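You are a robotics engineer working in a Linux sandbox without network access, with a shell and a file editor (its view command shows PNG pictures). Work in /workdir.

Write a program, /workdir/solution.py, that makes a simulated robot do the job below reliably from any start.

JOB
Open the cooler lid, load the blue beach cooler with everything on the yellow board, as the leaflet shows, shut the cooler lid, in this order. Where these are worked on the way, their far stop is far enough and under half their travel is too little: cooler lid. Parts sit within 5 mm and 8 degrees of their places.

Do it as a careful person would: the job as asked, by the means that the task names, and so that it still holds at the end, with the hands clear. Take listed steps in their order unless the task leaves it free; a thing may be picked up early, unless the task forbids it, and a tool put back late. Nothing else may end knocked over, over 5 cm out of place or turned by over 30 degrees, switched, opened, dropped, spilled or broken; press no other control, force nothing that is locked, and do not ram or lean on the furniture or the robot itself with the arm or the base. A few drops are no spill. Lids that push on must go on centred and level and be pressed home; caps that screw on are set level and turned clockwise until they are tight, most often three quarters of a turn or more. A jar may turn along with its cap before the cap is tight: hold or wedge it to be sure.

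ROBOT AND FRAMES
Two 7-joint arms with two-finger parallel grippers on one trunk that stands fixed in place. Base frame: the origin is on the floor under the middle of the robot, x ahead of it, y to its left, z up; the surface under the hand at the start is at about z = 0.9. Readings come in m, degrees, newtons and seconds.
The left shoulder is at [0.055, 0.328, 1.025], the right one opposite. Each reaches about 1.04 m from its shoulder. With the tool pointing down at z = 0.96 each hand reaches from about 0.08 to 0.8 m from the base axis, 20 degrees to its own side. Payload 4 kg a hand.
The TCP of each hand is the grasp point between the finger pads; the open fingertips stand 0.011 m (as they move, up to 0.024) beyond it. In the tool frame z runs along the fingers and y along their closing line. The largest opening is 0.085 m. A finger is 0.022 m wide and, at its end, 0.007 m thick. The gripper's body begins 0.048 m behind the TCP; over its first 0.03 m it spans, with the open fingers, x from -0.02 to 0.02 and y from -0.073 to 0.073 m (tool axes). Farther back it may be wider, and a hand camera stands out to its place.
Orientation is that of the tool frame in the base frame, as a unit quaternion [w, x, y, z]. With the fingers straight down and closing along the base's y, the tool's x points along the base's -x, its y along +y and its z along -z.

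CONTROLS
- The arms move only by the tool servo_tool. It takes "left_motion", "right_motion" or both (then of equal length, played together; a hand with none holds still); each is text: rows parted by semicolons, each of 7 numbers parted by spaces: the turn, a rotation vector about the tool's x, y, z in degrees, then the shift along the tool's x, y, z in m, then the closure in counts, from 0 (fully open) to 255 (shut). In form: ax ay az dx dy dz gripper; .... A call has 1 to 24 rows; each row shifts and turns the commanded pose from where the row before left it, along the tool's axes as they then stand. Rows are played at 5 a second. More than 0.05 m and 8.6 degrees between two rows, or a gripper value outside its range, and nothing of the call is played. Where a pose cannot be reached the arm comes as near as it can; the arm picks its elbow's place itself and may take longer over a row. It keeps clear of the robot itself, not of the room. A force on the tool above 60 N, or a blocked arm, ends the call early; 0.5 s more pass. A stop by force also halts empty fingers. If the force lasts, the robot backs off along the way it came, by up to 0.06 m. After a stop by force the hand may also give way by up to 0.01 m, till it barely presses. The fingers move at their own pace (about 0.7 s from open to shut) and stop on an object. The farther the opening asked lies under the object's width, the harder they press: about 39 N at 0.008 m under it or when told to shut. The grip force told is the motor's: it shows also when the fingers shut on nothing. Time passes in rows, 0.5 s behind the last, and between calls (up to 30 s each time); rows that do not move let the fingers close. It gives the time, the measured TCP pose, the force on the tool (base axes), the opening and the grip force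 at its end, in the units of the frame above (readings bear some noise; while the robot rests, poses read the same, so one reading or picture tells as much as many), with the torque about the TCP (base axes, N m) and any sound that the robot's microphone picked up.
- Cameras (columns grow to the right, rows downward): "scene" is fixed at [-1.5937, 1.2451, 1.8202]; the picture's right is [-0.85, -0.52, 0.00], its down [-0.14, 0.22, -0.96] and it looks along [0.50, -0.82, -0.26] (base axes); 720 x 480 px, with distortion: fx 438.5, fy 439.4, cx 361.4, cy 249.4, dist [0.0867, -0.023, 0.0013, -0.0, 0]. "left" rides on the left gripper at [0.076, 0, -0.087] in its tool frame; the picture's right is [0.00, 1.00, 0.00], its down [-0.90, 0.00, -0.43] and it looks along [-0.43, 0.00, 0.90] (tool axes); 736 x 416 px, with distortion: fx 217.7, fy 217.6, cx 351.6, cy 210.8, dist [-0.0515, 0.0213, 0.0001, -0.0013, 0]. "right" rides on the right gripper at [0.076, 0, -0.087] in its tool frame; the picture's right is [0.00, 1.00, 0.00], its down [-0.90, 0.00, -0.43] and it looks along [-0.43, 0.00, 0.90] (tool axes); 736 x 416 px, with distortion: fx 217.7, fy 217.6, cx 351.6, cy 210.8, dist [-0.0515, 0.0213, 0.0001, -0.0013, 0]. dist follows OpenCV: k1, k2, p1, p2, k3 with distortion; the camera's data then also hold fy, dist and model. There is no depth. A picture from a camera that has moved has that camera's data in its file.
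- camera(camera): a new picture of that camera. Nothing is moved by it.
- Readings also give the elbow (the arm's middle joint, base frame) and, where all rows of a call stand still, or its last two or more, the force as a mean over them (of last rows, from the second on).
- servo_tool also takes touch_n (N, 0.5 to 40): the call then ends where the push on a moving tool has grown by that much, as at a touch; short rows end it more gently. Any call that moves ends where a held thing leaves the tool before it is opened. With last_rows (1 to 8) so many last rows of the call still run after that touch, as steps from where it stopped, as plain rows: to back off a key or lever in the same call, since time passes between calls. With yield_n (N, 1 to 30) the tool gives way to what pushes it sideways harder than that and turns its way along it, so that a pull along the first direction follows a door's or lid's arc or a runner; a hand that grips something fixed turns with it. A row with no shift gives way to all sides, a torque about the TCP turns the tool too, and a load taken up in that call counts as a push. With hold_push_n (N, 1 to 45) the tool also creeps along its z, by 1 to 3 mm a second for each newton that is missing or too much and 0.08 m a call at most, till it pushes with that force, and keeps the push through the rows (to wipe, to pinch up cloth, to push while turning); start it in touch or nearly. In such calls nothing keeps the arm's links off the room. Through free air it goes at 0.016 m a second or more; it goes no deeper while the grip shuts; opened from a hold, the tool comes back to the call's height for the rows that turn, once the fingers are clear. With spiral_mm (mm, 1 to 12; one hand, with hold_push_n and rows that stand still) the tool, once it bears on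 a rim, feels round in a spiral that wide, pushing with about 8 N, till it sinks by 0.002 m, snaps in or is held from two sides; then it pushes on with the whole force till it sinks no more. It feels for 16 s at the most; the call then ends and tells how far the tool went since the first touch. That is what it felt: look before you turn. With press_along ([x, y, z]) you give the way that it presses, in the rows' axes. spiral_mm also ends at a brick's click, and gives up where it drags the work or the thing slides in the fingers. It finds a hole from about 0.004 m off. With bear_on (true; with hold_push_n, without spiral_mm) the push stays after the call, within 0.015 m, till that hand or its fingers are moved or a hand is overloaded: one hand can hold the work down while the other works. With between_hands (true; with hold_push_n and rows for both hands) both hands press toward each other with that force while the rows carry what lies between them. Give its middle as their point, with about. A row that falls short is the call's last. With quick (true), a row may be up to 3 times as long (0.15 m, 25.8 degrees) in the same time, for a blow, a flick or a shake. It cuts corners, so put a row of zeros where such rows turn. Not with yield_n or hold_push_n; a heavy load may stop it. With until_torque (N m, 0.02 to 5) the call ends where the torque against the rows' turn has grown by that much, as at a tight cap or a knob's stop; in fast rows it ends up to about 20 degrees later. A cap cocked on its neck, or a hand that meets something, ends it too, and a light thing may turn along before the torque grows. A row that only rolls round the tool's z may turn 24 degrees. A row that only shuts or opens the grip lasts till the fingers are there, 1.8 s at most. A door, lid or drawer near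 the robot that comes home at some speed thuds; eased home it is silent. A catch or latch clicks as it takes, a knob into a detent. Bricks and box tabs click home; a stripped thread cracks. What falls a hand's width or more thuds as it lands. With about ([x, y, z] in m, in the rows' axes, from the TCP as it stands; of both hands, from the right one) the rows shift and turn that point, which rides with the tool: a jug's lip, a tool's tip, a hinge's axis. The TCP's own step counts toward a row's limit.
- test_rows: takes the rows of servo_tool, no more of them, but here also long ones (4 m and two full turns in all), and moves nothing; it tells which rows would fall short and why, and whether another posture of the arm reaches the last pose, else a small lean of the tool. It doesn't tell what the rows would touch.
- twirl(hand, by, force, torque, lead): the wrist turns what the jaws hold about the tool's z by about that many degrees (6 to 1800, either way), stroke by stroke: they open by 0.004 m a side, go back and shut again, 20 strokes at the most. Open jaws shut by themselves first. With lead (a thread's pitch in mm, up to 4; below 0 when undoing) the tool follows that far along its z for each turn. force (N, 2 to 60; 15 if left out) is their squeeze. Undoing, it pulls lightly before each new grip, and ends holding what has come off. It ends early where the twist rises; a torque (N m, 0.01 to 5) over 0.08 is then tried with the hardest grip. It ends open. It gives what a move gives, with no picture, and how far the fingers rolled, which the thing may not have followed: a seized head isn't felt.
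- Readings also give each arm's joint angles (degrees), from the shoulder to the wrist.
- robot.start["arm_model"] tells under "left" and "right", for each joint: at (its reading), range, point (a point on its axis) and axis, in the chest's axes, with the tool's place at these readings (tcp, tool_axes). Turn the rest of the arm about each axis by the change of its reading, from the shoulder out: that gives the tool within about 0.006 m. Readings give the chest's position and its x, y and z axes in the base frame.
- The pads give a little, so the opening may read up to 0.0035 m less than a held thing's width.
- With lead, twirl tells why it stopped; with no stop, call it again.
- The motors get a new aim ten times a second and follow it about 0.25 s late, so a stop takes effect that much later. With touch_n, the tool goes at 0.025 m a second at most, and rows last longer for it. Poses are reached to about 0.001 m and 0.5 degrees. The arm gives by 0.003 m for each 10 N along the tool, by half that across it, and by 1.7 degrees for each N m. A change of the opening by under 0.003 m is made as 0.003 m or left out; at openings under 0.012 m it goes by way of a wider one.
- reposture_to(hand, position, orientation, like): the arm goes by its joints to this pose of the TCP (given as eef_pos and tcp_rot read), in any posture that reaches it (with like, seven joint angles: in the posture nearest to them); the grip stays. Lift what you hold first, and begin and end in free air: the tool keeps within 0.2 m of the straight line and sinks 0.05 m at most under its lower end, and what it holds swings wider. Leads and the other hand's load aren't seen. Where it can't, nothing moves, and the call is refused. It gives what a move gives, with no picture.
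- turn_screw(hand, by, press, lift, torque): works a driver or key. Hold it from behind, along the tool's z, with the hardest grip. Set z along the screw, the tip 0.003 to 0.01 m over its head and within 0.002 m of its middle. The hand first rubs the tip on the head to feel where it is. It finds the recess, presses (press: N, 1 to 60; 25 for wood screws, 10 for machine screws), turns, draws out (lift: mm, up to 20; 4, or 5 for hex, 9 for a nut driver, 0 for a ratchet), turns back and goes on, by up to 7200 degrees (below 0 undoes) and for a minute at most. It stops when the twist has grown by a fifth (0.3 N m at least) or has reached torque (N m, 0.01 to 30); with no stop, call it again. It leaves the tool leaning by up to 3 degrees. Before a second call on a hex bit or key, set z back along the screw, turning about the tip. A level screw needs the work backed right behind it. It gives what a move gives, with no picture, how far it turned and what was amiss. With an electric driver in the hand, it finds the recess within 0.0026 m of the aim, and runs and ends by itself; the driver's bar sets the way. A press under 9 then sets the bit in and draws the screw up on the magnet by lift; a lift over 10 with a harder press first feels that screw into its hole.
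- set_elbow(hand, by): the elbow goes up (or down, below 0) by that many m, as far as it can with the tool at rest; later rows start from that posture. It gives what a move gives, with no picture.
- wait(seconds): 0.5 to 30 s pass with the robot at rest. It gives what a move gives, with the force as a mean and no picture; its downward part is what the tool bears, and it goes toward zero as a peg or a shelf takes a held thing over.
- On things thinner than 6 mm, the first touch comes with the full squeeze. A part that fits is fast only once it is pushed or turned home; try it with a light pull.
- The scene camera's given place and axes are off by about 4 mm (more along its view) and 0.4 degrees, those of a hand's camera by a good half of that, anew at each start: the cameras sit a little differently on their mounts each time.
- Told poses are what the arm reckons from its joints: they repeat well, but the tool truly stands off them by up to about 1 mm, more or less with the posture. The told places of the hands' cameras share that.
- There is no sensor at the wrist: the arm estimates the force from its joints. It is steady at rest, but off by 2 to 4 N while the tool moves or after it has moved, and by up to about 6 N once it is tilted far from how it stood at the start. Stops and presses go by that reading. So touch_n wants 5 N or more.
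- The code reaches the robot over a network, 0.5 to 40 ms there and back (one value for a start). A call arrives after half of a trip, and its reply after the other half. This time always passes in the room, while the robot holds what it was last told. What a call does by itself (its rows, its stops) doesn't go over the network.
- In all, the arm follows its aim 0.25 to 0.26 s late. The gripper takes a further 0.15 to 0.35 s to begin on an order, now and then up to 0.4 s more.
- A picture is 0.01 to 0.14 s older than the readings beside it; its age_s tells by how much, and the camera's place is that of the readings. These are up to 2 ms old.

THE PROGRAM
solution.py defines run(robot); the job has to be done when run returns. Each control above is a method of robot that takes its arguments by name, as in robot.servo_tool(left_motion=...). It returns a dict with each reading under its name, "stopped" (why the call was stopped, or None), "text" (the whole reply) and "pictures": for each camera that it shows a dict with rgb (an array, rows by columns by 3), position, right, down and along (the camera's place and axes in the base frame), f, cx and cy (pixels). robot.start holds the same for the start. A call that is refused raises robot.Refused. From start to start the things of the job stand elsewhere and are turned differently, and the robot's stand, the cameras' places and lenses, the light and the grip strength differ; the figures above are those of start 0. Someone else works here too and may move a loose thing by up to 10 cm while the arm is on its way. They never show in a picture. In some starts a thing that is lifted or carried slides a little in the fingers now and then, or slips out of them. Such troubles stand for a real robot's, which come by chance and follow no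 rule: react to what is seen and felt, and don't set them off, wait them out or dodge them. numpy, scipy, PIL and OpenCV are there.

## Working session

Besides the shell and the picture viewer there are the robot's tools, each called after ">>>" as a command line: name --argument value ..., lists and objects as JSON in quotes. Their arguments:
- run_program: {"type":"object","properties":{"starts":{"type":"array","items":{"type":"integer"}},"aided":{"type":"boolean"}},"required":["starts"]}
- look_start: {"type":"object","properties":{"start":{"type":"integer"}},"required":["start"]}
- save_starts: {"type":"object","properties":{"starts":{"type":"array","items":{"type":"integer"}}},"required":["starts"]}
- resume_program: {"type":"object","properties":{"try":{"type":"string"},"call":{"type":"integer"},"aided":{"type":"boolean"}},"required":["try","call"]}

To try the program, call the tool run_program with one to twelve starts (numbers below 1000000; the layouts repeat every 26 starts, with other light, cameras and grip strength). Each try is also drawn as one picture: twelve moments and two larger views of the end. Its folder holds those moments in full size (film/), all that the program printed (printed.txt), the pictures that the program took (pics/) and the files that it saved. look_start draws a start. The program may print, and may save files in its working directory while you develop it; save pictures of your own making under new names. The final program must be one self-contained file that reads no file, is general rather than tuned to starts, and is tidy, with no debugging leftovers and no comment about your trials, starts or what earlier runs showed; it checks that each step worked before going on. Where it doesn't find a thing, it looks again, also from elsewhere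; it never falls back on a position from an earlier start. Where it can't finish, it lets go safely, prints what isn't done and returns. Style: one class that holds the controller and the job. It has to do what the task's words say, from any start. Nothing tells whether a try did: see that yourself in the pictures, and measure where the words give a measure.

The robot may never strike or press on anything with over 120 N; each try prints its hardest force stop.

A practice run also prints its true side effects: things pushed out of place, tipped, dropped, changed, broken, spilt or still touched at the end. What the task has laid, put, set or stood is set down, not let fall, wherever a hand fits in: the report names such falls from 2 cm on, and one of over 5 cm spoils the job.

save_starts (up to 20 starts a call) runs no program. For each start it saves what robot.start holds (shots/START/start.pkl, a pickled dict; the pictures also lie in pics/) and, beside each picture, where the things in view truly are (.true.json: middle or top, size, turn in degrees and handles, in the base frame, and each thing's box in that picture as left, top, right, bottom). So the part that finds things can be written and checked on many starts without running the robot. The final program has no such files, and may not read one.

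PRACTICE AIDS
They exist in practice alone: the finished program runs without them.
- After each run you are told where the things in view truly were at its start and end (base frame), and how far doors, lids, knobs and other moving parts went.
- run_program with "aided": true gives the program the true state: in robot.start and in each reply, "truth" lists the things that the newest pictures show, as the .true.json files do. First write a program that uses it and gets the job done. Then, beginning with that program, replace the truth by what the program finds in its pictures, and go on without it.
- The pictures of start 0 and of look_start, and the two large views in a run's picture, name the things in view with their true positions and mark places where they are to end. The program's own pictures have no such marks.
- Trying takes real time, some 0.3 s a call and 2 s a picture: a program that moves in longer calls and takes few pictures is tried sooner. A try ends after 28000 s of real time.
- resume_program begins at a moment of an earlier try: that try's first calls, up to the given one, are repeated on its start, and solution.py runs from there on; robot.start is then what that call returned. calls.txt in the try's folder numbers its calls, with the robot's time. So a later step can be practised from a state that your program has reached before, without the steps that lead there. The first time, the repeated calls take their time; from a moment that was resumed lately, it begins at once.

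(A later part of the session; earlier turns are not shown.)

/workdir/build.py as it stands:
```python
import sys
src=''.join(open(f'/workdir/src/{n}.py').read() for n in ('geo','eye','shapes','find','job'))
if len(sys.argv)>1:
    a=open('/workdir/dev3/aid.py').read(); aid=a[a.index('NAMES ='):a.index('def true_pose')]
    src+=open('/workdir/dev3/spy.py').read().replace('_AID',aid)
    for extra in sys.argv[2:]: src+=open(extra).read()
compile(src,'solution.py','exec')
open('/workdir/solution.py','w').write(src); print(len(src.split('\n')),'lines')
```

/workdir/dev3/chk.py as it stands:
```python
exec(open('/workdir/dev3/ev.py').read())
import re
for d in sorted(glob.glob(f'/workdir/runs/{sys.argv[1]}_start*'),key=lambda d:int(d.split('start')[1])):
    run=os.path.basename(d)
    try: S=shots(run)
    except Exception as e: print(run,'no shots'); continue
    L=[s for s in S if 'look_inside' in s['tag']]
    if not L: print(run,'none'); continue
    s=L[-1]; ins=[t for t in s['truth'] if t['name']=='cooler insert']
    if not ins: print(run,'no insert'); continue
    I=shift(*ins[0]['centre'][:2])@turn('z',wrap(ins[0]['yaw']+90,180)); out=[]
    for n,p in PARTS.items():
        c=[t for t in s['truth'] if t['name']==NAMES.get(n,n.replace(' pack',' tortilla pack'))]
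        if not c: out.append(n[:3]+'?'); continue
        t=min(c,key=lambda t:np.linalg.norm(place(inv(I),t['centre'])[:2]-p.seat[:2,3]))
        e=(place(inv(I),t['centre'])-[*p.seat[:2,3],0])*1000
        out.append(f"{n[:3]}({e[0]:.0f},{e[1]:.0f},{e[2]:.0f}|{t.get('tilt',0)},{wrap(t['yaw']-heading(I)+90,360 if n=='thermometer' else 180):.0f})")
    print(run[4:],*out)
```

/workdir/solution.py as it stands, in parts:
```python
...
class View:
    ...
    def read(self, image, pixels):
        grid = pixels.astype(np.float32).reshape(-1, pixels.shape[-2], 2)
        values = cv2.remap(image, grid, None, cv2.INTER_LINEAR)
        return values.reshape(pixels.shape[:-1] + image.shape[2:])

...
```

```bash
cd /workdir && python3 dev3/chk.py 061 | cut -c1-200; echo; sed -n '/STEP marker/,/STEP shut/p' runs/054_start129/log.txt | grep "feel take\|grip take\|TROUBLE\| pin \|locate marker\|rake" | cut -c1-150; echo; sed -n '/STEP thermometer/,/STEP shut/p' runs/046_start90/log.txt | grep "feel take\|grip take\|TROUBLE\| pin \|locate [mt]\|rake" | cut -c1-150;  echo; sed -n '/STEP thermometer/,/STEP turn/p' runs/054_start132/log.txt | grep "feel take\|grip take\|TROUBLE\| pin \|locate [mt]\|rake" | cut -c1-150
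```

```text
start144 ins(0,0,979|0,0) lef(0,-1,991|0,0) rig(0,-1,991|0,0) yel(-1,0,991|0,0) blu(-1,-0,991|0,0) gre(-1,-0,991|0,0) red(-1,1,991|0,0) the(0,1,1002|2,0) mar(-1,0,1009|2,2)
start156 ins(0,0,979|0,0) lef(0,1,991|0,0) rig(0,1,991|0,0) yel(1,1,991|0,-1) blu(1,-1,991|0,0) gre(1,0,991|0,0) red(0,1,991|0,0) the(0,0,1002|0,1) mar(-1,1,1009|1,0)
start161 ins(0,0,979|0,0) lef(-1,-1,991|0,0) rig(0,-1,991|0,0) yel(0,1,991|0,0) blu(0,-2,991|0,0) gre(0,0,991|0,0) red(-1,1,991|0,0) the(-0,1,1002|2,3) mar(-1,0,1009|2,1)
start163 ins(0,0,979|0,0) lef(1,0,991|0,-1) rig(-1,0,991|0,0) yel(0,1,991|0,-1) blu(1,-2,991|0,0) gre(-1,-1,991|0,0) red(-1,1,991|0,0) the(-1,0,1002|0,1) mar(0,0,1009|2,-1)
start164 ins(0,0,979|0,0) lef(-1,-1,991|0,0) rig(-1,0,991|0,0) yel(0,0,991|0,0) blu(0,1,991|0,0) gre(0,1,991|0,1) red(0,1,991|0,1) the(-0,1,1002|0,-1) mar(-0,-1,1009|2,2)
start167 ins(0,0,979|0,0) lef(0,-0,991|0,0) rig(1,-1,991|0,0) yel(-1,-1,991|0,0) blu(-3,-1,991|0,0) gre(1,-0,991|0,1) red(-0,1,991|0,0) the(-1,-0,1002|2,0) mar(0,-1,1009|2,0)
start170 ins(0,0,979|0,0) lef(1,1,991|0,0) rig(1,-0,991|0,0) yel(0,1,991|0,-1) blu(1,-0,991|0,0) gre(0,-1,991|0,0) red(1,1,991|0,0) the(0,0,1002|0,2) mar(0,1,1009|2,2)
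start174 ins(0,0,979|0,0) lef(1,1,991|0,-1) rig(0,-1,991|0,-1) yel(-1,-1,991|0,-1) blu(1,-2,991|0,0) gre(0,-1,991|0,0) red(-3,1,991|0,0) the(0,0,1002|2,1) mar(1,0,1009|1,0)
start175 ins(0,0,979|0,0) lef(1,0,991|0,0) rig(-1,-1,991|0,0) yel(2,0,991|0,0) blu(0,-0,991|0,0) gre(-1,-0,991|0,0) red(-1,1,991|0,0) the(-1,0,1002|0,-1) mar(0,0,1009|2,3)
start176 ins(0,0,979|0,0) lef(0,-0,991|0,0) rig(-1,-0,991|0,0) yel(-3,-1,991|0,0) blu(-2,-0,991|0,0) gre(0,-1,991|0,0) red(-1,2,991|0,0) the(-1,0,1002|0,0) mar(-1,-1,1009|0,0)
start248 ins(-0,0,979|0,0) lef(2,-1,991|0,-1) rig(1,-1,991|0,0) yel(0,-0,991|0,0) blu(2,-3,991|0,0) gre(1,-1,991|0,0) red(1,1,991|0,0) the(-0,-1,1002|2,-2) mar(-0,-0,1009|0,-1)
start274 ins(-0,0,979|0,0) lef(1,-0,991|0,0) rig(0,0,991|0,0) yel(0,1,991|0,0) blu(-0,-2,991|0,0) gre(-0,-1,991|0,0) red(1,0,991|0,0) the(1,0,1002|0,-2) mar(1,-0,1009|2,0)

 444.4      locate marker [0.235, 0.233, 0.923] 142.0 108 err [-1.2 -3.7 -5.5] -18
 447.7      pin marker [0.235, 0.233, 0.923] 142.0 108 err [-8.9 12.3  1. ] -35
 447.7 TROUBLE the marker lay where the left hand could not get at it ['load_pin', 'lay_out']
 462.0      locate marker [0.235, 0.233, 0.923] 142.0 108 err [  1.3 -43.1  13.6] 2
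 474.9      pin marker [0.235, 0.233, 0.923] 142.0 108 err [-0.7 -0.7 -5.5] -18
 481.8 TROUBLE the marker is no longer where it was ['load_pin', 'lay_out', 'see_pin', 'see_pin']
 507.3      locate marker [0.235, 0.233, 0.923] 142.0 108 err [-0.9 -3.9 -5.5] -18
 510.3      pin marker [0.235, 0.233, 0.923] 142.0 108 err [1.1 0.6 6.1] 2
 518.6      pin marker [0.235, 0.233, 0.923] 142.0 108 err [-1.6 -0.5 -5.5] -18
 524.9 feel take l [0.242 0.242 0.939] e [-0.1 -0.3  0.3] F [-0.7, -0.2, -1.2] w 0.016 0.1 J [ 17   4  -8 126   0  62  88] 
 526.1 grip take l [0.242 0.242 0.939] e [-0.1  0.1  0.1] F [-0.9, -0.2, -0.9] w 0.0056 32.6 J [ 17   4  -8 126   0  62  88] 
 547.7      pin marker [0.339, 0.121, 0.918] -167.0 90 err [ 0.  -0.1 -0.5] 0
 551.6      pin marker [0.339, 0.121, 0.918] -167.0 90 err [-0.2 -0.1 -0.6] 0
 557.0 feel take r [0.347 0.084 0.933] e [-0.2  1.4 -0. ] F [-1.3, 3.8, -5.5] w 0.0464 0.0 J [ 32  39  15 121 -92  73 157] 
 558.6 grip take r [0.347 0.086 0.933] e [ 0.6 -0.6  0.2] F [-2.1, 4.9, -6.3] w 0.03 34.5 J [ 32  39  15 121 -92  73 157] 

 285.5      locate thermometer [0.478, -0.403, 0.928] -5.0 90 err [ 0.4 -2.5 -0.4] 0
 289.5      pin thermometer [0.478, -0.403, 0.928] -5.0 90 err [ 0.9 -2.7 -0.4] 0
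 296.6      pin thermometer [0.478, -0.403, 0.928] -5.0 90 err [ 0.3 -3.1 -0.4] 0
 301.4 feel take r [ 0.479 -0.401  0.944] e [ 0.4 -0.1  0.4] F [0.8, 0.3, 0.5] w 0.016 0.0 J [ -7  22   4 100  -2  59 -85] 
 302.7 grip take r [ 0.479 -0.401  0.944] e [ 0.1  0.  -0.2] F [0.8, 0.3, 0.5] w 0.0056 37.6 J [ -7  22   4 100  -2  59 -85] 
 326.9      pin thermometer [0.386, 0.023, 0.928] 8.0 90 err [-0.2 -1.3 -0.4] 0
 330.4      pin thermometer [0.386, 0.023, 0.928] 8.0 90 err [-0.9 -1.2 -0.4] 0
 334.2 feel take r [ 0.391 -0.018  0.935] e [ 0.2 -0.2 -0.4] F [-1.1, 1.8, 0.5] w 0.048 0.1 J [ -2  40 -10 120 -75  64 156] 
 336.0 grip take r [ 0.391 -0.018  0.935] e [ 0.1 -0.2  0.1] F [0.5, 2.1, 0.7] w 0.0316 40.0 J [ -2  39 -10 120 -75  63 156] 
 412.2      locate marker [0.47, 0.192, 0.918] 6.0 90 err [ 0.9 -1.4 -0.5] 0
 415.3      pin marker [0.47, 0.192, 0.918] 6.0 90 err [ 1.1 -0.8 -0.5] 0
 422.5      pin marker [0.47, 0.192, 0.918] 6.0 90 err [-0.4 -0.4 -0.5] 0
 428.8 feel take l [0.468 0.204 0.939] e [-0.  -0.5  0.2] F [0.7, 2.5, 2.7] w 0.0164 0.1 J [  7  23 -14  99   6  58  61] 
 429.9 grip take l [0.468 0.203 0.939] e [0. 0. 0.] F [0.7, 2.4, 2.7] w 0.0 32.3 J [  7  23 -14  99   6  58  61] 
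 431.0 grip take l [0.468 0.203 0.939] e [0. 0. 0.] F [0.5, 2.4, 2.7] w 0.016 0.0 J [  7  23 -14  99   6  58  61] 
 431.0 TROUBLE the fingers did not close on the part ['load_pin', 'lay_out', 'take']
 443.7      locate marker [0.456, 0.126, 0.918] 13.0 90 err [ 0.2 -1.3 -0.5] 0
 454.0      pin marker [0.456, 0.126, 0.918] 13.0 90 err [ 1.6 -2.2 -0.5] 0
 461.0      pin marker [0.456, 0.126, 0.918] 13.0 90 err [ 0.9 -2.  -0.5] 0
 467.3 feel take r [0.454 0.136 0.939] e [-0.   0.5 -0.3] F [-1.0, 0.3, 1.6] w 0.0164 0.1 J [  49   46   -2   56    2   78 -128] 
 468.4 grip take r [0.454 0.136 0.939] e [ 0.  -0.2  1.4] F [0.4, 0.0, 0.7] w 0.006 38.6 J [  49   46   -2   56    2   78 -128] 
 491.1      pin marker [0.387, 0.016, 0.918] 9.0 90 err [-0.1 -1.4 -0.5] 0
 495.4      pin marker [0.387, 0.016, 0.918] 9.0 90 err [-0.5 -1.1 -0.5] 0
 501.2 feel take r [ 0.392 -0.022  0.933] e [ 0.   0.  -0.1] F [1.3, 2.1, 0.8] w 0.0463 0.1 J [ -4  40 -11 120 -75  62 156] 
 503.0 grip take r [ 0.392 -0.022  0.933] e [0.2 0.8 0.4] F [0.8, 2.7, 2.0] w 0.03 39.7 J [ -4  40 -11 120 -75  62 156] 

 315.9      locate thermometer [0.385, -0.406, 0.928] 98.0 90 err [ 0.7  0.5 -0.4] 0
 319.4      pin thermometer [0.385, -0.406, 0.928] 98.0 90 err [ 1.4  0.6 -0.4] 0
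 324.1      pin thermometer [0.385, -0.406, 0.928] 98.0 90 err [ 0.3  1.5 -0.3] 0
 328.4 feel take r [ 0.38  -0.405  0.944] e [-0.3  0.5 -0.3] F [0.4, 0.0, -0.4] w 0.0156 0.0 J [  8  10  25 117  -6  54  27] 
 329.6 grip take r [ 0.38  -0.405  0.944] e [0. 0. 0.] F [0.3, 0.2, -0.6] w 0.0 19.1 J [  8  10  25 117  -6  54  27] 
 330.7 grip take r [ 0.38  -0.405  0.944] e [0. 0. 0.] F [0.4, 0.1, -0.7] w 0.016 0.0 J [  8  10  25 117  -6  54  27] 
 330.7 TROUBLE the fingers did not close on the part ['load_pin', 'lay_out', 'take']
 340.4      locate thermometer [0.316, -0.398, 0.928] 80.0 90 err [-0.2 -0.1 -0.4] 0
 344.3      pin thermometer [0.316, -0.398, 0.928] 80.0 90 err [-0.2 -0.1 -0.4] 0
 350.0      pin thermometer [0.316, -0.398, 0.928] 80.0 90 err [-0.7  1.5 -0.4] 0
 354.4 feel take r [ 0.314 -0.396  0.943] e [ 0.3 -0.3  0.7] F [1.5, 0.5, 1.9] w 0.0164 0.0 J [ 28  17  53 116 -11  69  19] 
 355.5 grip take r [ 0.315 -0.397  0.944] e [0.1 0.  0.2] F [1.6, 0.3, 2.2] w 0.0056 22.3 J [ 28  17  53 116 -11  69  19] 
 380.7      pin thermometer [0.332, 0.082, 0.928] 7.0 90 err [ 0.1  0.6 -0.4] 0
 384.0      pin thermometer [0.332, 0.082, 0.928] 7.0 90 err [ 0.2  0.4 -0.4] 0
 388.1 feel take r [0.337 0.042 0.935] e [ 0.3 -0.2 -0.1] F [2.9, -1.8, 5.0] w 0.048 0.1 J [  6  37 -13 130 -92  57 165] 
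 389.9 grip take r [0.337 0.042 0.935] e [-0.1  0.1  0.2] F [2.0, -1.7, 5.2] w 0.0312 23.9 J [  6  37 -13 130 -92  57 166] 
```

```bash
cd /workdir && python3 build.py && wc -l solution.py && awk 'length>140' solution.py | wc -l && grep -n -i -E "truth|spy|open\(|pickle|debug|start [0-9]|trial" solution.py | head -20; python3 -c "import ast;ast.parse(open('/workdir/solution.py').read())"; diff src_old/solution_059.py solution.py
```

```text
1491 lines
1490 solution.py
0
932:    def is_open(self):
1147c1147
<                 doubt = 0.1 * self.tries_at(pose, 360) + 0.4 * max(0, abs(place(inv(self.board), pose[:3, 3])[1] - self.likely[name]) - 0.2)
---
>                 doubt = 0.1 * self.tries_at(pose, 360) + max(0, abs(place(inv(self.board), pose[:3, 3])[1] - self.likely[name]) - 0.2)
1186c1186
<                   np.maximum(y + 0.464, 0.87 * (0.55 * (z - BOARD) - 0.12 - x))]
---
>                   np.maximum(y + 0.472, 0.87 * (0.55 * (z - BOARD) - 0.12 - x))]
1222c1222
<                 if cost < 3 + self.failures / 4:
---
>                 if cost < min(3 + self.failures / 2, 5):
```

>>> run_program --starts '[148,149,150,151,152,153,154,155,157,158,159,160]'

```text
start 148: the program ran to its end; ended at 548 s after 305 calls; force stops 0; side effects: none; picture: runs/062_start148/film.png
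truly, at the start (base frame, m): cooler lid middle [0.603, -0.055, 1.078], turned to -0.0 degrees (shut 0.0, open 108.0); cooler insert middle [0.327, 0.009, 0.973], turned -113.0 degrees; warming stone middle [0.34, 0.19, 0.965], turned -90.0 degrees; warming stone middle [0.34, -0.17, 0.965], turned -90.0 degrees; yellow tortilla pack middle [0.34, -0.245, 0.965], turned -90.0 degrees; blue tortilla pack middle [0.34, 0.345, 0.965], turned -90.0 degrees; red tortilla pack middle [0.34, -0.325, 0.965], turned -90.0 degrees; green tortilla pack middle [0.34, 0.265, 0.965], turned -90.0 degrees; dial thermometer middle [0.246, -0.414, 0.928], turned 32.0 degrees; table marker middle [0.367, 0.393, 0.918], turned -79.0 degrees; dial middle [0.54, 0.49, 0.948], turned to 0.0 degrees (shut 0.0, open 355.0); tortilla middle [0.565, 0.25, 0.906], its own corners [[0.618, 0.205, 0.906], [0.61, 0.303, 0.906], [0.511, 0.295, 0.906], [0.52, 0.196, 0.906]], 100% lying open; white plate middle [0.565, 0.25, 0.91], turned -90.0 degrees; kitchen timer middle [0.54, 0.49, 0.917], turned -100.0 degrees; cooler handle middle [0.507, -0.055, 1.0], turned to 112.0 degrees (shut 112.0, open 0.0); press lever middle [0.659, -0.309, 0.939], turned to 183.0 degrees (shut 0.0, open 183.0)
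truly, at the end (base frame, m): cooler lid middle [0.603, -0.057, 1.078], turned to -0.0 degrees (shut 0.0, open 108.0); table marker middle [0.557, -0.058, 1.009], turned 91.0 degrees; cooler leaflet middle [0.325, -0.69, 1.033], turned -90.0 degrees; dial middle [0.54, 0.49, 0.948], turned to 0.0 degrees (shut 0.0, open 355.0)
truly, parts that move: cooler lid turns from 0 (shut) to 108 (open) degrees: -0 at the start, -0 to 108 on the way, -0 at the end; dial turns from 0 (shut) to 355 (open) degrees: 0 at the start, 0 to 0 on the way, 0 at the end; cooler handle turns from 112 (shut) to 0 (open) degrees: 112 at the start, 112 to 112 on the way, 112 at the end; press lever turns from 0 (shut) to 183 (open) degrees: 183 at the start, 183 to 183 on the way, 183 at the end; middle drawer slides from 0 (shut) to 380 (open) mm: 0 at the start, 0 to 0 on the way, 0 at the end; left drawer slides from 0 (shut) to 380 (open) mm: 0 at the start, 0 to 0 on the way, 0 at the end; right drawer slides from 0 (shut) to 380 (open) mm: 0 at the start, 0 to 0 on the way, 0 at the end; kitchen scale tare button slides from 0 (shut) to 2 (open) mm: -0 at the start, -0 to -0 on the way, -0 at the end
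The cooler is loaded and shut.

start 149: the program ran to its end; ended at 516 s after 299 calls; force stops 0; side effects: none; picture: runs/062_start149/film.png
truly, at the start (base frame, m): cooler lid middle [0.603, -0.205, 1.078], turned to -0.0 degrees (shut 0.0, open 108.0); cooler insert middle [0.348, -0.164, 0.973], turned 170.0 degrees; warming stone middle [0.351, 0.064, 0.965], turned -89.0 degrees; warming stone middle [0.357, -0.296, 0.965], turned -89.0 degrees; yellow tortilla pack middle [0.359, -0.371, 0.965], turned -89.0 degrees; blue tortilla pack middle [0.349, 0.219, 0.965], turned -89.0 degrees; red tortilla pack middle [0.36, -0.451, 0.965], turned -89.0 degrees; green tortilla pack middle [0.35, 0.139, 0.965], turned -89.0 degrees; dial thermometer middle [0.402, -0.546, 0.928], turned 116.0 degrees; table marker middle [0.444, 0.184, 0.918], turned -59.0 degrees; cooler handle middle [0.507, -0.205, 1.0], turned to 112.0 degrees (shut 112.0, open 0.0); dial middle [0.54, 0.34, 0.948], turned to 0.0 degrees (shut 0.0, open 355.0); kitchen timer middle [0.54, 0.34, 0.917], turned -100.0 degrees; beach cooler middle [0.605, -0.205, 0.982], turned -90.0 degrees; yellow parts board middle [0.354, -0.116, 0.922], turned -89.0 degrees; press lever middle [0.659, -0.459, 0.939], turned to 183.0 degrees (shut 0.0, open 183.0)
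truly, at the end (base frame, m): cooler lid middle [0.604, -0.208, 1.078], turned to -0.0 degrees (shut 0.0, open 108.0); table marker middle [0.558, -0.211, 1.009], turned 90.0 degrees; cooler leaflet middle [0.317, -0.823, 1.033], turned -89.0 degrees
truly, parts that move: cooler lid turns from 0 (shut) to 108 (open) degrees: -0 at the start, -0 to 108 on the way, -0 at the end; cooler handle turns from 112 (shut) to 0 (open) degrees: 112 at the start, 112 to 112 on the way, 112 at the end; dial turns from 0 (shut) to 355 (open) degrees: 0 at the start, 0 to 0 on the way, 0 at the end; press lever turns from 0 (shut) to 183 (open) degrees: 183 at the start, 183 to 183 on the way, 183 at the end; middle drawer slides from 0 (shut) to 380 (open) mm: 0 at the start, 0 to 0 on the way, 0 at the end; left drawer slides from 0 (shut) to 380 (open) mm: 0 at the start, 0 to 0 on the way, 0 at the end; right drawer slides from 0 (shut) to 380 (open) mm: 0 at the start, 0 to 0 on the way, 0 at the end; kitchen scale tare button slides from 0 (shut) to 2 (open) mm: -0 at the start, -0 to -0 on the way, -0 at the end
The cooler is loaded and shut.

start 150: the program ran to its end; ended at 532 s after 306 calls; force stops 0; side effects: none; picture: runs/062_start150/film.png
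truly, at the start (base frame, m): cooler lid middle [0.703, -0.255, 1.078], turned to -0.0 degrees (shut 0.0, open 108.0); cooler insert middle [0.428, -0.187, 0.973], turned -90.0 degrees; warming stone middle [0.429, -0.007, 0.965], turned -90.0 degrees; warming stone middle [0.427, -0.367, 0.965], turned -90.0 degrees; yellow tortilla pack middle [0.426, -0.442, 0.965], turned -90.0 degrees; blue tortilla pack middle [0.431, 0.148, 0.965], turned -90.0 degrees; red tortilla pack middle [0.425, -0.522, 0.965], turned -90.0 degrees; green tortilla pack middle [0.43, 0.068, 0.965], turned -90.0 degrees; dial thermometer middle [0.463, -0.622, 0.928], turned 95.0 degrees; table marker middle [0.515, 0.136, 0.918], turned -139.0 degrees; yellow parts board middle [0.428, -0.187, 0.922], turned -90.0 degrees; cooler handle middle [0.607, -0.255, 1.0], turned to 112.0 degrees (shut 112.0, open 0.0); dial middle [0.64, 0.29, 0.948], turned to 0.0 degrees (shut 0.0, open 355.0); kitchen timer middle [0.64, 0.29, 0.917], turned -100.0 degrees; beach cooler middle [0.705, -0.255, 0.982], turned -90.0 degrees; middle drawer middle [0.469, -0.368, 0.754], slid to 0.0 (shut 0.0, open 0.38)
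truly, at the end (base frame, m): cooler lid middle [0.704, -0.256, 1.078], turned to -0.0 degrees (shut 0.0, open 108.0); table marker middle [0.657, -0.256, 1.009], turned 91.0 degrees
truly, parts that move: cooler lid turns from 0 (shut) to 108 (open) degrees: -0 at the start, -0 to 108 on the way, -0 at the end; cooler handle turns from 112 (shut) to 0 (open) degrees: 112 at the start, 112 to 112 on the way, 112 at the end; dial turns from 0 (shut) to 355 (open) degrees: 0 at the start, 0 to 0 on the way, 0 at the end; middle drawer slides from 0 (shut) to 380 (open) mm: 0 at the start, 0 to 0 on the way, 0 at the end; press lever turns from 0 (shut) to 183 (open) degrees: 183 at the start, 183 to 183 on the way, 183 at the end; left drawer slides from 0 (shut) to 380 (open) mm: 0 at the start, 0 to 0 on the way, 0 at the end; kitchen scale tare button slides from 0 (shut) to 2 (open) mm: -0 at the start, -0 to -0 on the way, -0 at the end; right drawer slides from 0 (shut) to 380 (open) mm: 0 at the start, 0 to 0 on the way, 0 at the end
The cooler is loaded and shut.

start 151: the program ran to its end; ended at 523 s after 305 calls; force stops 0; side effects: none; picture: runs/062_start151/film.png
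truly, at the start (base frame, m): cooler lid middle [0.653, -0.205, 1.078], turned to -0.0 degrees (shut 0.0, open 108.0); cooler insert middle [0.412, -0.137, 0.967], turned -179.0 degrees; warming stone middle [0.382, 0.07, 0.965], turned -88.0 degrees; warming stone middle [0.394, -0.29, 0.965], turned -88.0 degrees; yellow tortilla pack middle [0.396, -0.365, 0.965], turned -88.0 degrees; blue tortilla pack middle [0.378, 0.225, 0.965], turned -88.0 degrees; red tortilla pack middle [0.398, -0.445, 0.965], turned -88.0 degrees; green tortilla pack middle [0.38, 0.145, 0.965], turned -88.0 degrees; dial thermometer middle [0.324, -0.521, 0.928], turned 141.0 degrees; table marker middle [0.476, -0.006, 0.918], turned 158.0 degrees; cooler handle middle [0.557, -0.205, 1.0], turned to 112.0 degrees (shut 112.0, open 0.0); dial middle [0.59, 0.34, 0.948], turned to 0.0 degrees (shut 0.0, open 355.0); kitchen timer middle [0.59, 0.34, 0.917], turned -100.0 degrees; yellow parts board middle [0.388, -0.11, 0.922], turned -88.0 degrees; beach cooler middle [0.655, -0.205, 0.982], turned -90.0 degrees; middle drawer middle [0.419, -0.318, 0.754], slid to 0.0 (shut 0.0, open 0.38)
truly, at the end (base frame, m): cooler lid middle [0.655, -0.21, 1.078], turned to -0.0 degrees (shut 0.0, open 108.0); cooler insert middle [0.655, -0.211, 0.979], turned 91.0 degrees; warming stone middle [0.657, -0.321, 0.991], turned -88.0 degrees; yellow tortilla pack middle [0.654, -0.132, 0.991], turned -89.0 degrees; blue tortilla pack middle [0.651, -0.176, 0.991], turned -89.0 degrees; red tortilla pack middle [0.657, -0.245, 0.991], turned -88.0 degrees; green tortilla pack middle [0.657, -0.29, 0.991], turned -88.0 degrees; table marker middle [0.607, -0.212, 1.009], turned 93.0 degrees
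truly, parts that move: cooler lid turns from 0 (shut) to 108 (open) degrees: -0 at the start, -0 to 108 on the way, -0 at the end; cooler handle turns from 112 (shut) to 0 (open) degrees: 112 at the start, 112 to 112 on the way, 112 at the end; dial turns from 0 (shut) to 355 (open) degrees: 0 at the start, 0 to 0 on the way, 0 at the end; middle drawer slides from 0 (shut) to 380 (open) mm: 0 at the start, 0 to 0 on the way, 0 at the end; press lever turns from 0 (shut) to 183 (open) degrees: 183 at the start, 183 to 183 on the way, 183 at the end; left drawer slides from 0 (shut) to 380 (open) mm: 0 at the start, 0 to 0 on the way, 0 at the end; right drawer slides from 0 (shut) to 380 (open) mm: 0 at the start, 0 to 0 on the way, 0 at the end
The cooler is loaded and shut.

start 152: the program ran to its end; ended at 593 s after 331 calls; force stops 0; side effects: none; picture: runs/062_start152/film.png
truly, at the start (base frame, m): cooler lid middle [0.603, -0.105, 1.078], turned to -0.0 degrees (shut 0.0, open 108.0); cooler insert middle [0.311, -0.017, 0.973], turned 93.0 degrees; warming stone middle [0.326, 0.139, 0.965], turned -90.0 degrees; warming stone middle [0.325, -0.221, 0.965], turned -90.0 degrees; yellow tortilla pack middle [0.325, -0.296, 0.965], turned -90.0 degrees; blue tortilla pack middle [0.326, 0.294, 0.965], turned -90.0 degrees; red tortilla pack middle [0.325, -0.376, 0.965], turned -90.0 degrees; green tortilla pack middle [0.326, 0.214, 0.965], turned -90.0 degrees; dial thermometer middle [0.238, -0.429, 0.928], turned -126.0 degrees; table marker middle [0.383, 0.389, 0.918], turned -153.0 degrees; dial middle [0.54, 0.44, 0.948], turned to 0.0 degrees (shut 0.0, open 355.0); kitchen timer middle [0.54, 0.44, 0.917],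 turned -100.0 degrees; cooler handle middle [0.507, -0.105, 1.0], turned to 112.0 degrees (shut 112.0, open 0.0); tortilla middle [0.565, 0.2, 0.906], its own corners [[0.618, 0.155, 0.906], [0.61, 0.253, 0.906], [0.511, 0.245, 0.906], [0.52, 0.146, 0.906]], 100% lying open; white plate middle [0.565, 0.2, 0.91], turned -90.0 degrees; press lever middle [0.659, -0.359, 0.939], turned to 183.0 degrees (shut 0.0, open 183.0)
truly, at the end (base frame, m): cooler lid middle [0.6, -0.105, 1.078], turned to -0.0 degrees (shut 0.0, open 108.0); table marker middle [0.555, -0.104, 1.009], turned 90.0 degrees; cooler leaflet middle [0.332, -0.729, 1.033], turned -90.0 degrees; dial middle [0.54, 0.44, 0.948], turned to 0.0 degrees (shut 0.0, open 355.0)
truly, parts that move: cooler lid turns from 0 (shut) to 108 (open) degrees: -0 at the start, -0 to 108 on the way, -0 at the end; dial turns from 0 (shut) to 355 (open) degrees: 0 at the start, 0 to 0 on the way, 0 at the end; cooler handle turns from 112 (shut) to 0 (open) degrees: 112 at the start, 112 to 112 on the way, 112 at the end; press lever turns from 0 (shut) to 183 (open) degrees: 183 at the start, 183 to 183 on the way, 183 at the end; middle drawer slides from 0 (shut) to 380 (open) mm: 0 at the start, 0 to 0 on the way, 0 at the end; right drawer slides from 0 (shut) to 380 (open) mm: 0 at the start, 0 to 0 on the way, 0 at the end; left drawer slides from 0 (shut) to 380 (open) mm: 0 at the start, 0 to 0 on the way, 0 at the end; kitchen scale tare button slides from 0 (shut) to 2 (open) mm: -0 at the start, -0 to -0 on the way, -0 at the end
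secure the thermometer: the fingers did not close on the part
The cooler is loaded and shut.

start 153: the program ran to its end; ended at 575 s after 310 calls; force stops 0; side effects: none; picture: runs/062_start153/film.png
truly, at the start (base frame, m): cooler lid middle [0.653, -0.105, 1.078], turned to -0.0 degrees (shut 0.0, open 108.0); cooler insert middle [0.382, -0.029, 0.973], turned -91.0 degrees; warming stone middle [0.384, 0.151, 0.965], turned -91.0 degrees; warming stone middle [0.38, -0.209, 0.965], turned -91.0 degrees; yellow tortilla pack middle [0.379, -0.284, 0.965], turned -91.0 degrees; blue tortilla pack middle [0.385, 0.306, 0.965], turned -91.0 degrees; red tortilla pack middle [0.379, -0.364, 0.965], turned -91.0 degrees; green tortilla pack middle [0.384, 0.226, 0.965], turned -91.0 degrees; dial thermometer middle [0.329, -0.435, 0.928], turned 70.0 degrees; table marker middle [0.291, 0.171, 0.918], turned 135.0 degrees; dial middle [0.59, 0.44, 0.948], turned to 0.0 degrees (shut 0.0, open 355.0); kitchen timer middle [0.59, 0.44, 0.917], turned -100.0 degrees; cooler handle middle [0.557, -0.105, 1.0], turned to 112.0 degrees (shut 112.0, open 0.0); tortilla middle [0.615, 0.2, 0.906], its own corners [[0.668, 0.155, 0.906], [0.66, 0.253, 0.906], [0.561, 0.245, 0.906], [0.57, 0.146, 0.906]], 100% lying open; white plate middle [0.615, 0.2, 0.91], turned -90.0 degrees; yellow parts board middle [0.382, -0.029, 0.922], turned -91.0 degrees
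truly, at the end (base frame, m): cooler lid middle [0.655, -0.103, 1.078], turned to -0.0 degrees (shut 0.0, open 108.0); table marker middle [0.608, -0.1, 1.009], turned 88.0 degrees; cooler leaflet middle [0.37, -0.726, 1.033], turned -89.0 degrees
truly, parts that move: cooler lid turns from 0 (shut) to 108 (open) degrees: -0 at the start, -0 to 108 on the way, -0 at the end; dial turns from 0 (shut) to 355 (open) degrees: 0 at the start, 0 to 0 on the way, 0 at the end; cooler handle turns from 112 (shut) to 0 (open) degrees: 112 at the start, 112 to 112 on the way, 112 at the end; press lever turns from 0 (shut) to 183 (open) degrees: 183 at the start, 183 to 183 on the way, 183 at the end; middle drawer slides from 0 (shut) to 380 (open) mm: 0 at the start, 0 to 0 on the way, 0 at the end; left drawer slides from 0 (shut) to 380 (open) mm: 0 at the start, 0 to 0 on the way, 0 at the end; right drawer slides from 0 (shut) to 380 (open) mm: 0 at the start, 0 to 0 on the way, 0 at the end
The cooler is loaded and shut.

start 154: the program ran to its end; ended at 809 s after 435 calls; force stops 0; side effects: none; picture: runs/062_start154/film.png
truly, at the start (base frame, m): cooler lid middle [0.603, -0.205, 1.078], turned to -0.0 degrees (shut 0.0, open 108.0); cooler insert middle [0.345, -0.107, 0.972], turned 1.0 degrees; warming stone middle [0.338, 0.046, 0.965], turned -91.0 degrees; warming stone middle [0.332, -0.314, 0.965], turned -91.0 degrees; yellow tortilla pack middle [0.331, -0.389, 0.965], turned -91.0 degrees; blue tortilla pack middle [0.34, 0.201, 0.965], turned -91.0 degrees; red tortilla pack middle [0.329, -0.469, 0.965], turned -91.0 degrees; green tortilla pack middle [0.339, 0.121, 0.965], turned -91.0 degrees; dial thermometer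 middle [0.299, -0.249, 0.928], turned -114.0 degrees; table marker middle [0.329, 0.252, 0.918], turned -105.0 degrees; cooler handle middle [0.507, -0.205, 1.0], turned to 112.0 degrees (shut 112.0, open 0.0); dial middle [0.54, 0.34, 0.948], turned to 0.0 degrees (shut 0.0, open 355.0); kitchen timer middle [0.54, 0.34, 0.917], turned -100.0 degrees; yellow parts board middle [0.335, -0.134, 0.922], turned -91.0 degrees; beach cooler middle [0.605, -0.205, 0.982], turned -90.0 degrees; press lever middle [0.659, -0.459, 0.939], turned to 183.0 degrees (shut 0.0, open 183.0)
truly, at the end (base frame, m): cooler lid middle [0.756, -0.206, 1.166], turned to 108.0 degrees (shut 0.0, open 108.0); cooler insert middle [0.607, -0.206, 0.979], turned -90.0 degrees; warming stone middle [0.605, -0.097, 0.991], turned -90.0 degrees; warming stone middle [0.608, -0.315, 0.991], turned -90.0 degrees; yellow tortilla pack middle [0.606, -0.127, 0.991], turned -90.0 degrees; blue tortilla pack middle [0.606, -0.171, 0.991], turned -89.0 degrees; red tortilla pack middle [0.607, -0.239, 0.991], turned -90.0 degrees; green tortilla pack middle [0.608, -0.285, 0.991], turned -90.0 degrees; dial thermometer middle [0.655, -0.206, 1.002], turned -88.0 degrees; table marker middle [0.339, 0.158, 0.918], turned 86.0 degrees; cooler leaflet middle [0.329, -0.83, 1.033], turned -89.0 degrees
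truly, parts that move: cooler lid turns from 0 (shut) to 108 (open) degrees: -0 at the start, -0 to 108 on the way, 108 at the end; cooler handle turns from 112 (shut) to 0 (open) degrees: 112 at the start, 112 to 112 on the way, 112 at the end; dial turns from 0 (shut) to 355 (open) degrees: 0 at the start, 0 to 0 on the way, 0 at the end; press lever turns from 0 (shut) to 183 (open) degrees: 183 at the start, 183 to 183 on the way, 183 at the end; middle drawer slides from 0 (shut) to 380 (open) mm: 0 at the start, 0 to 0 on the way, 0 at the end; left drawer slides from 0 (shut) to 380 (open) mm: 0 at the start, 0 to 0 on the way, 0 at the end; kitchen scale tare button slides from 0 (shut) to 2 (open) mm: -0 at the start, -0 to -0 on the way, -0 at the end
secure the thermometer: the thermometer is no longer where it was
marker: the part slipped out of the fingers
marker: the fingers met something on their way
marker: the fingers met something on their way
marker: the fingers met something on their way
marker: the fingers met something on their way
marker: the fingers met something on their way
marker: the fingers met something on their way
marker: the fingers met something on their way
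marker: the fingers met something on their way
Not done: marker, shut the lid

start 155: the program ran to its end; ended at 558 s after 312 calls; force stops 0; side effects: none; picture: runs/062_start155/film.png
truly, at the start (base frame, m): cooler lid middle [0.603, -0.055, 1.078], turned to -0.0 degrees (shut 0.0, open 108.0); cooler insert middle [0.337, 0.02, 0.973], turned -89.0 degrees; warming stone middle [0.335, 0.2, 0.965], turned -89.0 degrees; warming stone middle [0.34, -0.16, 0.965], turned -89.0 degrees; yellow tortilla pack middle [0.341, -0.235, 0.965], turned -89.0 degrees; blue tortilla pack middle [0.333, 0.355, 0.965], turned -89.0 degrees; red tortilla pack middle [0.342, -0.315, 0.965], turned -89.0 degrees; green tortilla pack middle [0.334, 0.275, 0.965], turned -89.0 degrees; dial thermometer middle [0.414, -0.378, 0.928], turned 146.0 degrees; table marker middle [0.235, 0.233, 0.923], turned 141.0 degrees; dial middle [0.54, 0.49, 0.948], turned to 0.0 degrees (shut 0.0, open 355.0); tortilla middle [0.565, 0.25, 0.906], its own corners [[0.618, 0.205, 0.906], [0.61, 0.303, 0.906], [0.511, 0.295, 0.906], [0.52, 0.196, 0.906]], 100% lying open; white plate middle [0.565, 0.25, 0.91], turned -90.0 degrees; kitchen timer middle [0.54, 0.49, 0.917], turned -100.0 degrees; cooler handle middle [0.507, -0.055, 1.0], turned to 112.0 degrees (shut 112.0, open 0.0); press lever middle [0.659, -0.309, 0.939], turned to 183.0 degrees (shut 0.0, open 183.0)
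truly, at the end (base frame, m): cooler lid middle [0.602, -0.055, 1.078], turned to -0.0 degrees (shut 0.0, open 108.0); table marker middle [0.556, -0.051, 1.009], turned -93.0 degrees; cooler leaflet middle [0.325, -0.69, 1.033], turned -90.0 degrees; dial middle [0.54, 0.49, 0.948], turned to 0.0 degrees (shut 0.0, open 355.0)
truly, parts that move: cooler lid turns from 0 (shut) to 108 (open) degrees: -0 at the start, -0 to 108 on the way, -0 at the end; dial turns from 0 (shut) to 355 (open) degrees: 0 at the start, 0 to 0 on the way, 0 at the end; cooler handle turns from 112 (shut) to 0 (open) degrees: 112 at the start, 112 to 112 on the way, 112 at the end; press lever turns from 0 (shut) to 183 (open) degrees: 183 at the start, 183 to 183 on the way, 183 at the end; middle drawer slides from 0 (shut) to 380 (open) mm: 0 at the start, 0 to 0 on the way, 0 at the end; left drawer slides from 0 (shut) to 380 (open) mm: 0 at the start, 0 to 0 on the way, 0 at the end; right drawer slides from 0 (shut) to 380 (open) mm: 0 at the start, 0 to 0 on the way, 0 at the end
The cooler is loaded and shut.

start 157: the program ran to its end; ended at 499 s after 299 calls; force stops 0; side effects: none; picture: runs/062_start157/film.png
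truly, at the start (base frame, m): cooler lid middle [0.603, -0.205, 1.078], turned to -0.0 degrees (shut 0.0, open 108.0); cooler insert middle [0.337, -0.118, 0.973], turned -90.0 degrees; warming stone middle [0.337, 0.062, 0.965], turned -90.0 degrees; warming stone middle [0.336, -0.298, 0.965], turned -90.0 degrees; yellow tortilla pack middle [0.336, -0.373, 0.965], turned -90.0 degrees; blue tortilla pack middle [0.338, 0.217, 0.965], turned -90.0 degrees; red tortilla pack middle [0.336, -0.453, 0.965], turned -90.0 degrees; green tortilla pack middle [0.338, 0.137, 0.965], turned -90.0 degrees; dial thermometer middle [0.426, -0.515, 0.928], turned -116.0 degrees; table marker middle [0.368, 0.264, 0.918], turned 95.0 degrees; cooler handle middle [0.507, -0.205, 1.0], turned to 112.0 degrees (shut 112.0, open 0.0); dial middle [0.54, 0.34, 0.948], turned to 0.0 degrees (shut 0.0, open 355.0); kitchen timer middle [0.54, 0.34, 0.917], turned -100.0 degrees; beach cooler middle [0.605, -0.205, 0.982], turned -90.0 degrees; yellow parts board middle [0.337, -0.118, 0.922], turned -90.0 degrees; press lever middle [0.659, -0.459, 0.939], turned to 183.0 degrees (shut 0.0, open 183.0)
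truly, at the end (base frame, m): cooler lid middle [0.599, -0.204, 1.078], turned to -0.0 degrees (shut 0.0, open 108.0); table marker middle [0.552, -0.206, 1.009], turned 91.0 degrees; cooler leaflet middle [0.324, -0.825, 1.033], turned -88.0 degrees
truly, parts that move: cooler lid turns from 0 (shut) to 108 (open) degrees: -0 at the start, -0 to 108 on the way, -0 at the end; cooler handle turns from 112 (shut) to 0 (open) degrees: 112 at the start, 112 to 112 on the way, 112 at the end; dial turns from 0 (shut) to 355 (open) degrees: 0 at the start, 0 to 0 on the way, 0 at the end; press lever turns from 0 (shut) to 183 (open) degrees: 183 at the start, 183 to 183 on the way, 183 at the end; middle drawer slides from 0 (shut) to 380 (open) mm: 0 at the start, 0 to 0 on the way, 0 at the end; left drawer slides from 0 (shut) to 380 (open) mm: 0 at the start, 0 to 0 on the way, 0 at the end; right drawer slides from 0 (shut) to 380 (open) mm: 0 at the start, 0 to 0 on the way, 0 at the end; kitchen scale tare button slides from 0 (shut) to 2 (open) mm: -0 at the start, -0 to -0 on the way, -0 at the end
The cooler is loaded and shut.

start 158: the program ran to its end; ended at 577 s after 317 calls; force stops 0; side effects: none; picture: runs/062_start158/film.png
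truly, at the start (base frame, m): cooler lid middle [0.603, -0.105, 1.078], turned to -0.0 degrees (shut 0.0, open 108.0); cooler insert middle [0.333, -0.017, 0.973], turned -91.0 degrees; warming stone middle [0.335, 0.163, 0.965], turned -91.0 degrees; warming stone middle [0.331, -0.197, 0.965], turned -91.0 degrees; yellow tortilla pack middle [0.33, -0.272, 0.965], turned -91.0 degrees; blue tortilla pack middle [0.337, 0.318, 0.965], turned -91.0 degrees; red tortilla pack middle [0.329, -0.352, 0.965], turned -91.0 degrees; green tortilla pack middle [0.336, 0.238, 0.965], turned -91.0 degrees; dial thermometer middle [0.385, -0.404, 0.928], turned 98.0 degrees; table marker middle [0.317, 0.385, 0.918], turned 13.0 degrees; dial middle [0.54, 0.44, 0.948], turned to 0.0 degrees (shut 0.0, open 355.0); kitchen timer middle [0.54, 0.44, 0.917], turned -100.0 degrees; cooler handle middle [0.507, -0.105, 1.0], turned to 112.0 degrees (shut 112.0, open 0.0); tortilla middle [0.565, 0.2, 0.906], its own corners [[0.618, 0.155, 0.906], [0.61, 0.253, 0.906], [0.511, 0.245, 0.906], [0.52, 0.146, 0.906]], 100% lying open; white plate middle [0.565, 0.2, 0.91], turned -90.0 degrees; press lever middle [0.659, -0.359, 0.939], turned to 183.0 degrees (shut 0.0, open 183.0)
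truly, at the end (base frame, m): cooler lid middle [0.604, -0.104, 1.078], turned to -0.0 degrees (shut 0.0, open 108.0); table marker middle [0.558, -0.102, 1.009], turned 88.0 degrees; cooler leaflet middle [0.315, -0.717, 1.033], turned -89.0 degrees; dial middle [0.54, 0.44, 0.948], turned to 0.0 degrees (shut 0.0, open 355.0)
truly, parts that move: cooler lid turns from 0 (shut) to 108 (open) degrees: -0 at the start, -0 to 108 on the way, -0 at the end; dial turns from 0 (shut) to 355 (open) degrees: 0 at the start, 0 to 0 on the way, 0 at the end; cooler handle turns from 112 (shut) to 0 (open) degrees: 112 at the start, 112 to 112 on the way, 112 at the end; press lever turns from 0 (shut) to 183 (open) degrees: 183 at the start, 183 to 183 on the way, 183 at the end; middle drawer slides from 0 (shut) to 380 (open) mm: 0 at the start, 0 to 0 on the way, 0 at the end; left drawer slides from 0 (shut) to 380 (open) mm: 0 at the start, 0 to 0 on the way, 0 at the end; right drawer slides from 0 (shut) to 380 (open) mm: 0 at the start, 0 to 0 on the way, 0 at the end
secure the thermometer: the thermometer is no longer where it was
The cooler is loaded and shut.

start 159: the program ran to its end; ended at 561 s after 315 calls; force stops 0; side effects: none; picture: runs/062_start159/film.png
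truly, at the start (base frame, m): cooler lid middle [0.703, -0.255, 1.078], turned to -0.0 degrees (shut 0.0, open 108.0); cooler insert middle [0.437, -0.173, 0.973], turned -90.0 degrees; warming stone middle [0.436, 0.007, 0.965], turned -90.0 degrees; warming stone middle [0.439, -0.353, 0.965], turned -90.0 degrees; yellow tortilla pack middle [0.439, -0.428, 0.965], turned -90.0 degrees; blue tortilla pack middle [0.435, 0.162, 0.965], turned -90.0 degrees; red tortilla pack middle [0.44, -0.508, 0.965], turned -90.0 degrees; green tortilla pack middle [0.436, 0.082, 0.965], turned -90.0 degrees; dial thermometer middle [0.345, -0.439, 0.928], turned -152.0 degrees; table marker middle [0.371, 0.205, 0.918], turned -46.0 degrees; cooler handle middle [0.607, -0.255, 1.0], turned to 112.0 degrees (shut 112.0, open 0.0); yellow parts board middle [0.437, -0.173, 0.922], turned -90.0 degrees; dial middle [0.64, 0.29, 0.948], turned to 0.0 degrees (shut 0.0, open 355.0); kitchen timer middle [0.64, 0.29, 0.917], turned -100.0 degrees; beach cooler middle [0.705, -0.255, 0.982], turned -90.0 degrees; middle drawer middle [0.469, -0.368, 0.754], slid to 0.0 (shut 0.0, open 0.38)
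truly, at the end (base frame, m): cooler lid middle [0.701, -0.256, 1.078], turned to -0.0 degrees (shut 0.0, open 108.0); table marker middle [0.655, -0.258, 1.009], turned 93.0 degrees
truly, parts that move: cooler lid turns from 0 (shut) to 108 (open) degrees: -0 at the start, -0 to 108 on the way, -0 at the end; cooler handle turns from 112 (shut) to 0 (open) degrees: 112 at the start, 112 to 112 on the way, 112 at the end; dial turns from 0 (shut) to 355 (open) degrees: 0 at the start, 0 to 0 on the way, 0 at the end; middle drawer slides from 0 (shut) to 380 (open) mm: 0 at the start, 0 to 0 on the way, 0 at the end; press lever turns from 0 (shut) to 183 (open) degrees: 183 at the start, 183 to 183 on the way, 183 at the end; left drawer slides from 0 (shut) to 380 (open) mm: 0 at the start, 0 to 0 on the way, 0 at the end; right drawer slides from 0 (shut) to 380 (open) mm: 0 at the start, 0 to 0 on the way, 0 at the end
The cooler is loaded and shut.

start 160: the program ran to its end; ended at 606 s after 342 calls; force stops 0; side effects: none; picture: runs/062_start160/film.png
truly, at the start (base frame, m): cooler lid middle [0.653, -0.205, 1.078], turned to -0.0 degrees (shut 0.0, open 108.0); cooler insert middle [0.379, -0.138, 0.973], turned -90.0 degrees; warming stone middle [0.378, 0.042, 0.965], turned -90.0 degrees; warming stone middle [0.38, -0.318, 0.965], turned -90.0 degrees; yellow tortilla pack middle [0.38, -0.393, 0.965], turned -90.0 degrees; blue tortilla pack middle [0.377, 0.197, 0.965], turned -90.0 degrees; red tortilla pack middle [0.38, -0.473, 0.965], turned -90.0 degrees; green tortilla pack middle [0.378, 0.117, 0.965], turned -90.0 degrees; dial thermometer middle [0.467, -0.466, 0.928], turned -175.0 degrees;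 table marker middle [0.286, 0.166, 0.918], turned 35.0 degrees; cooler handle middle [0.557, -0.205, 1.0], turned to 112.0 degrees (shut 112.0, open 0.0); dial middle [0.59, 0.34, 0.948], turned to 0.0 degrees (shut 0.0, open 355.0); yellow parts board middle [0.379, -0.138, 0.922], turned -90.0 degrees; kitchen timer middle [0.59, 0.34, 0.917], turned -100.0 degrees; beach cooler middle [0.655, -0.205, 0.982], turned -90.0 degrees; middle drawer middle [0.419, -0.318, 0.754], slid to 0.0 (shut 0.0, open 0.38)
truly, at the end (base frame, m): cooler lid middle [0.655, -0.207, 1.078], turned to -0.0 degrees (shut 0.0, open 108.0); table marker middle [0.607, -0.208, 1.009], turned 93.0 degrees
truly, parts that move: cooler lid turns from 0 (shut) to 108 (open) degrees: -0 at the start, -0 to 108 on the way, -0 at the end; cooler handle turns from 112 (shut) to 0 (open) degrees: 112 at the start, 112 to 112 on the way, 112 at the end; dial turns from 0 (shut) to 355 (open) degrees: 0 at the start, 0 to 0 on the way, 0 at the end; middle drawer slides from 0 (shut) to 380 (open) mm: 0 at the start, 0 to 0 on the way, 0 at the end; press lever turns from 0 (shut) to 183 (open) degrees: 183 at the start, 183 to 183 on the way, 183 at the end; left drawer slides from 0 (shut) to 380 (open) mm: 0 at the start, 0 to 0 on the way, 0 at the end
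secure the thermometer: the thermometer is no longer where it was
thermometer: the thermometer is no longer where it was
The cooler is loaded and shut.
```

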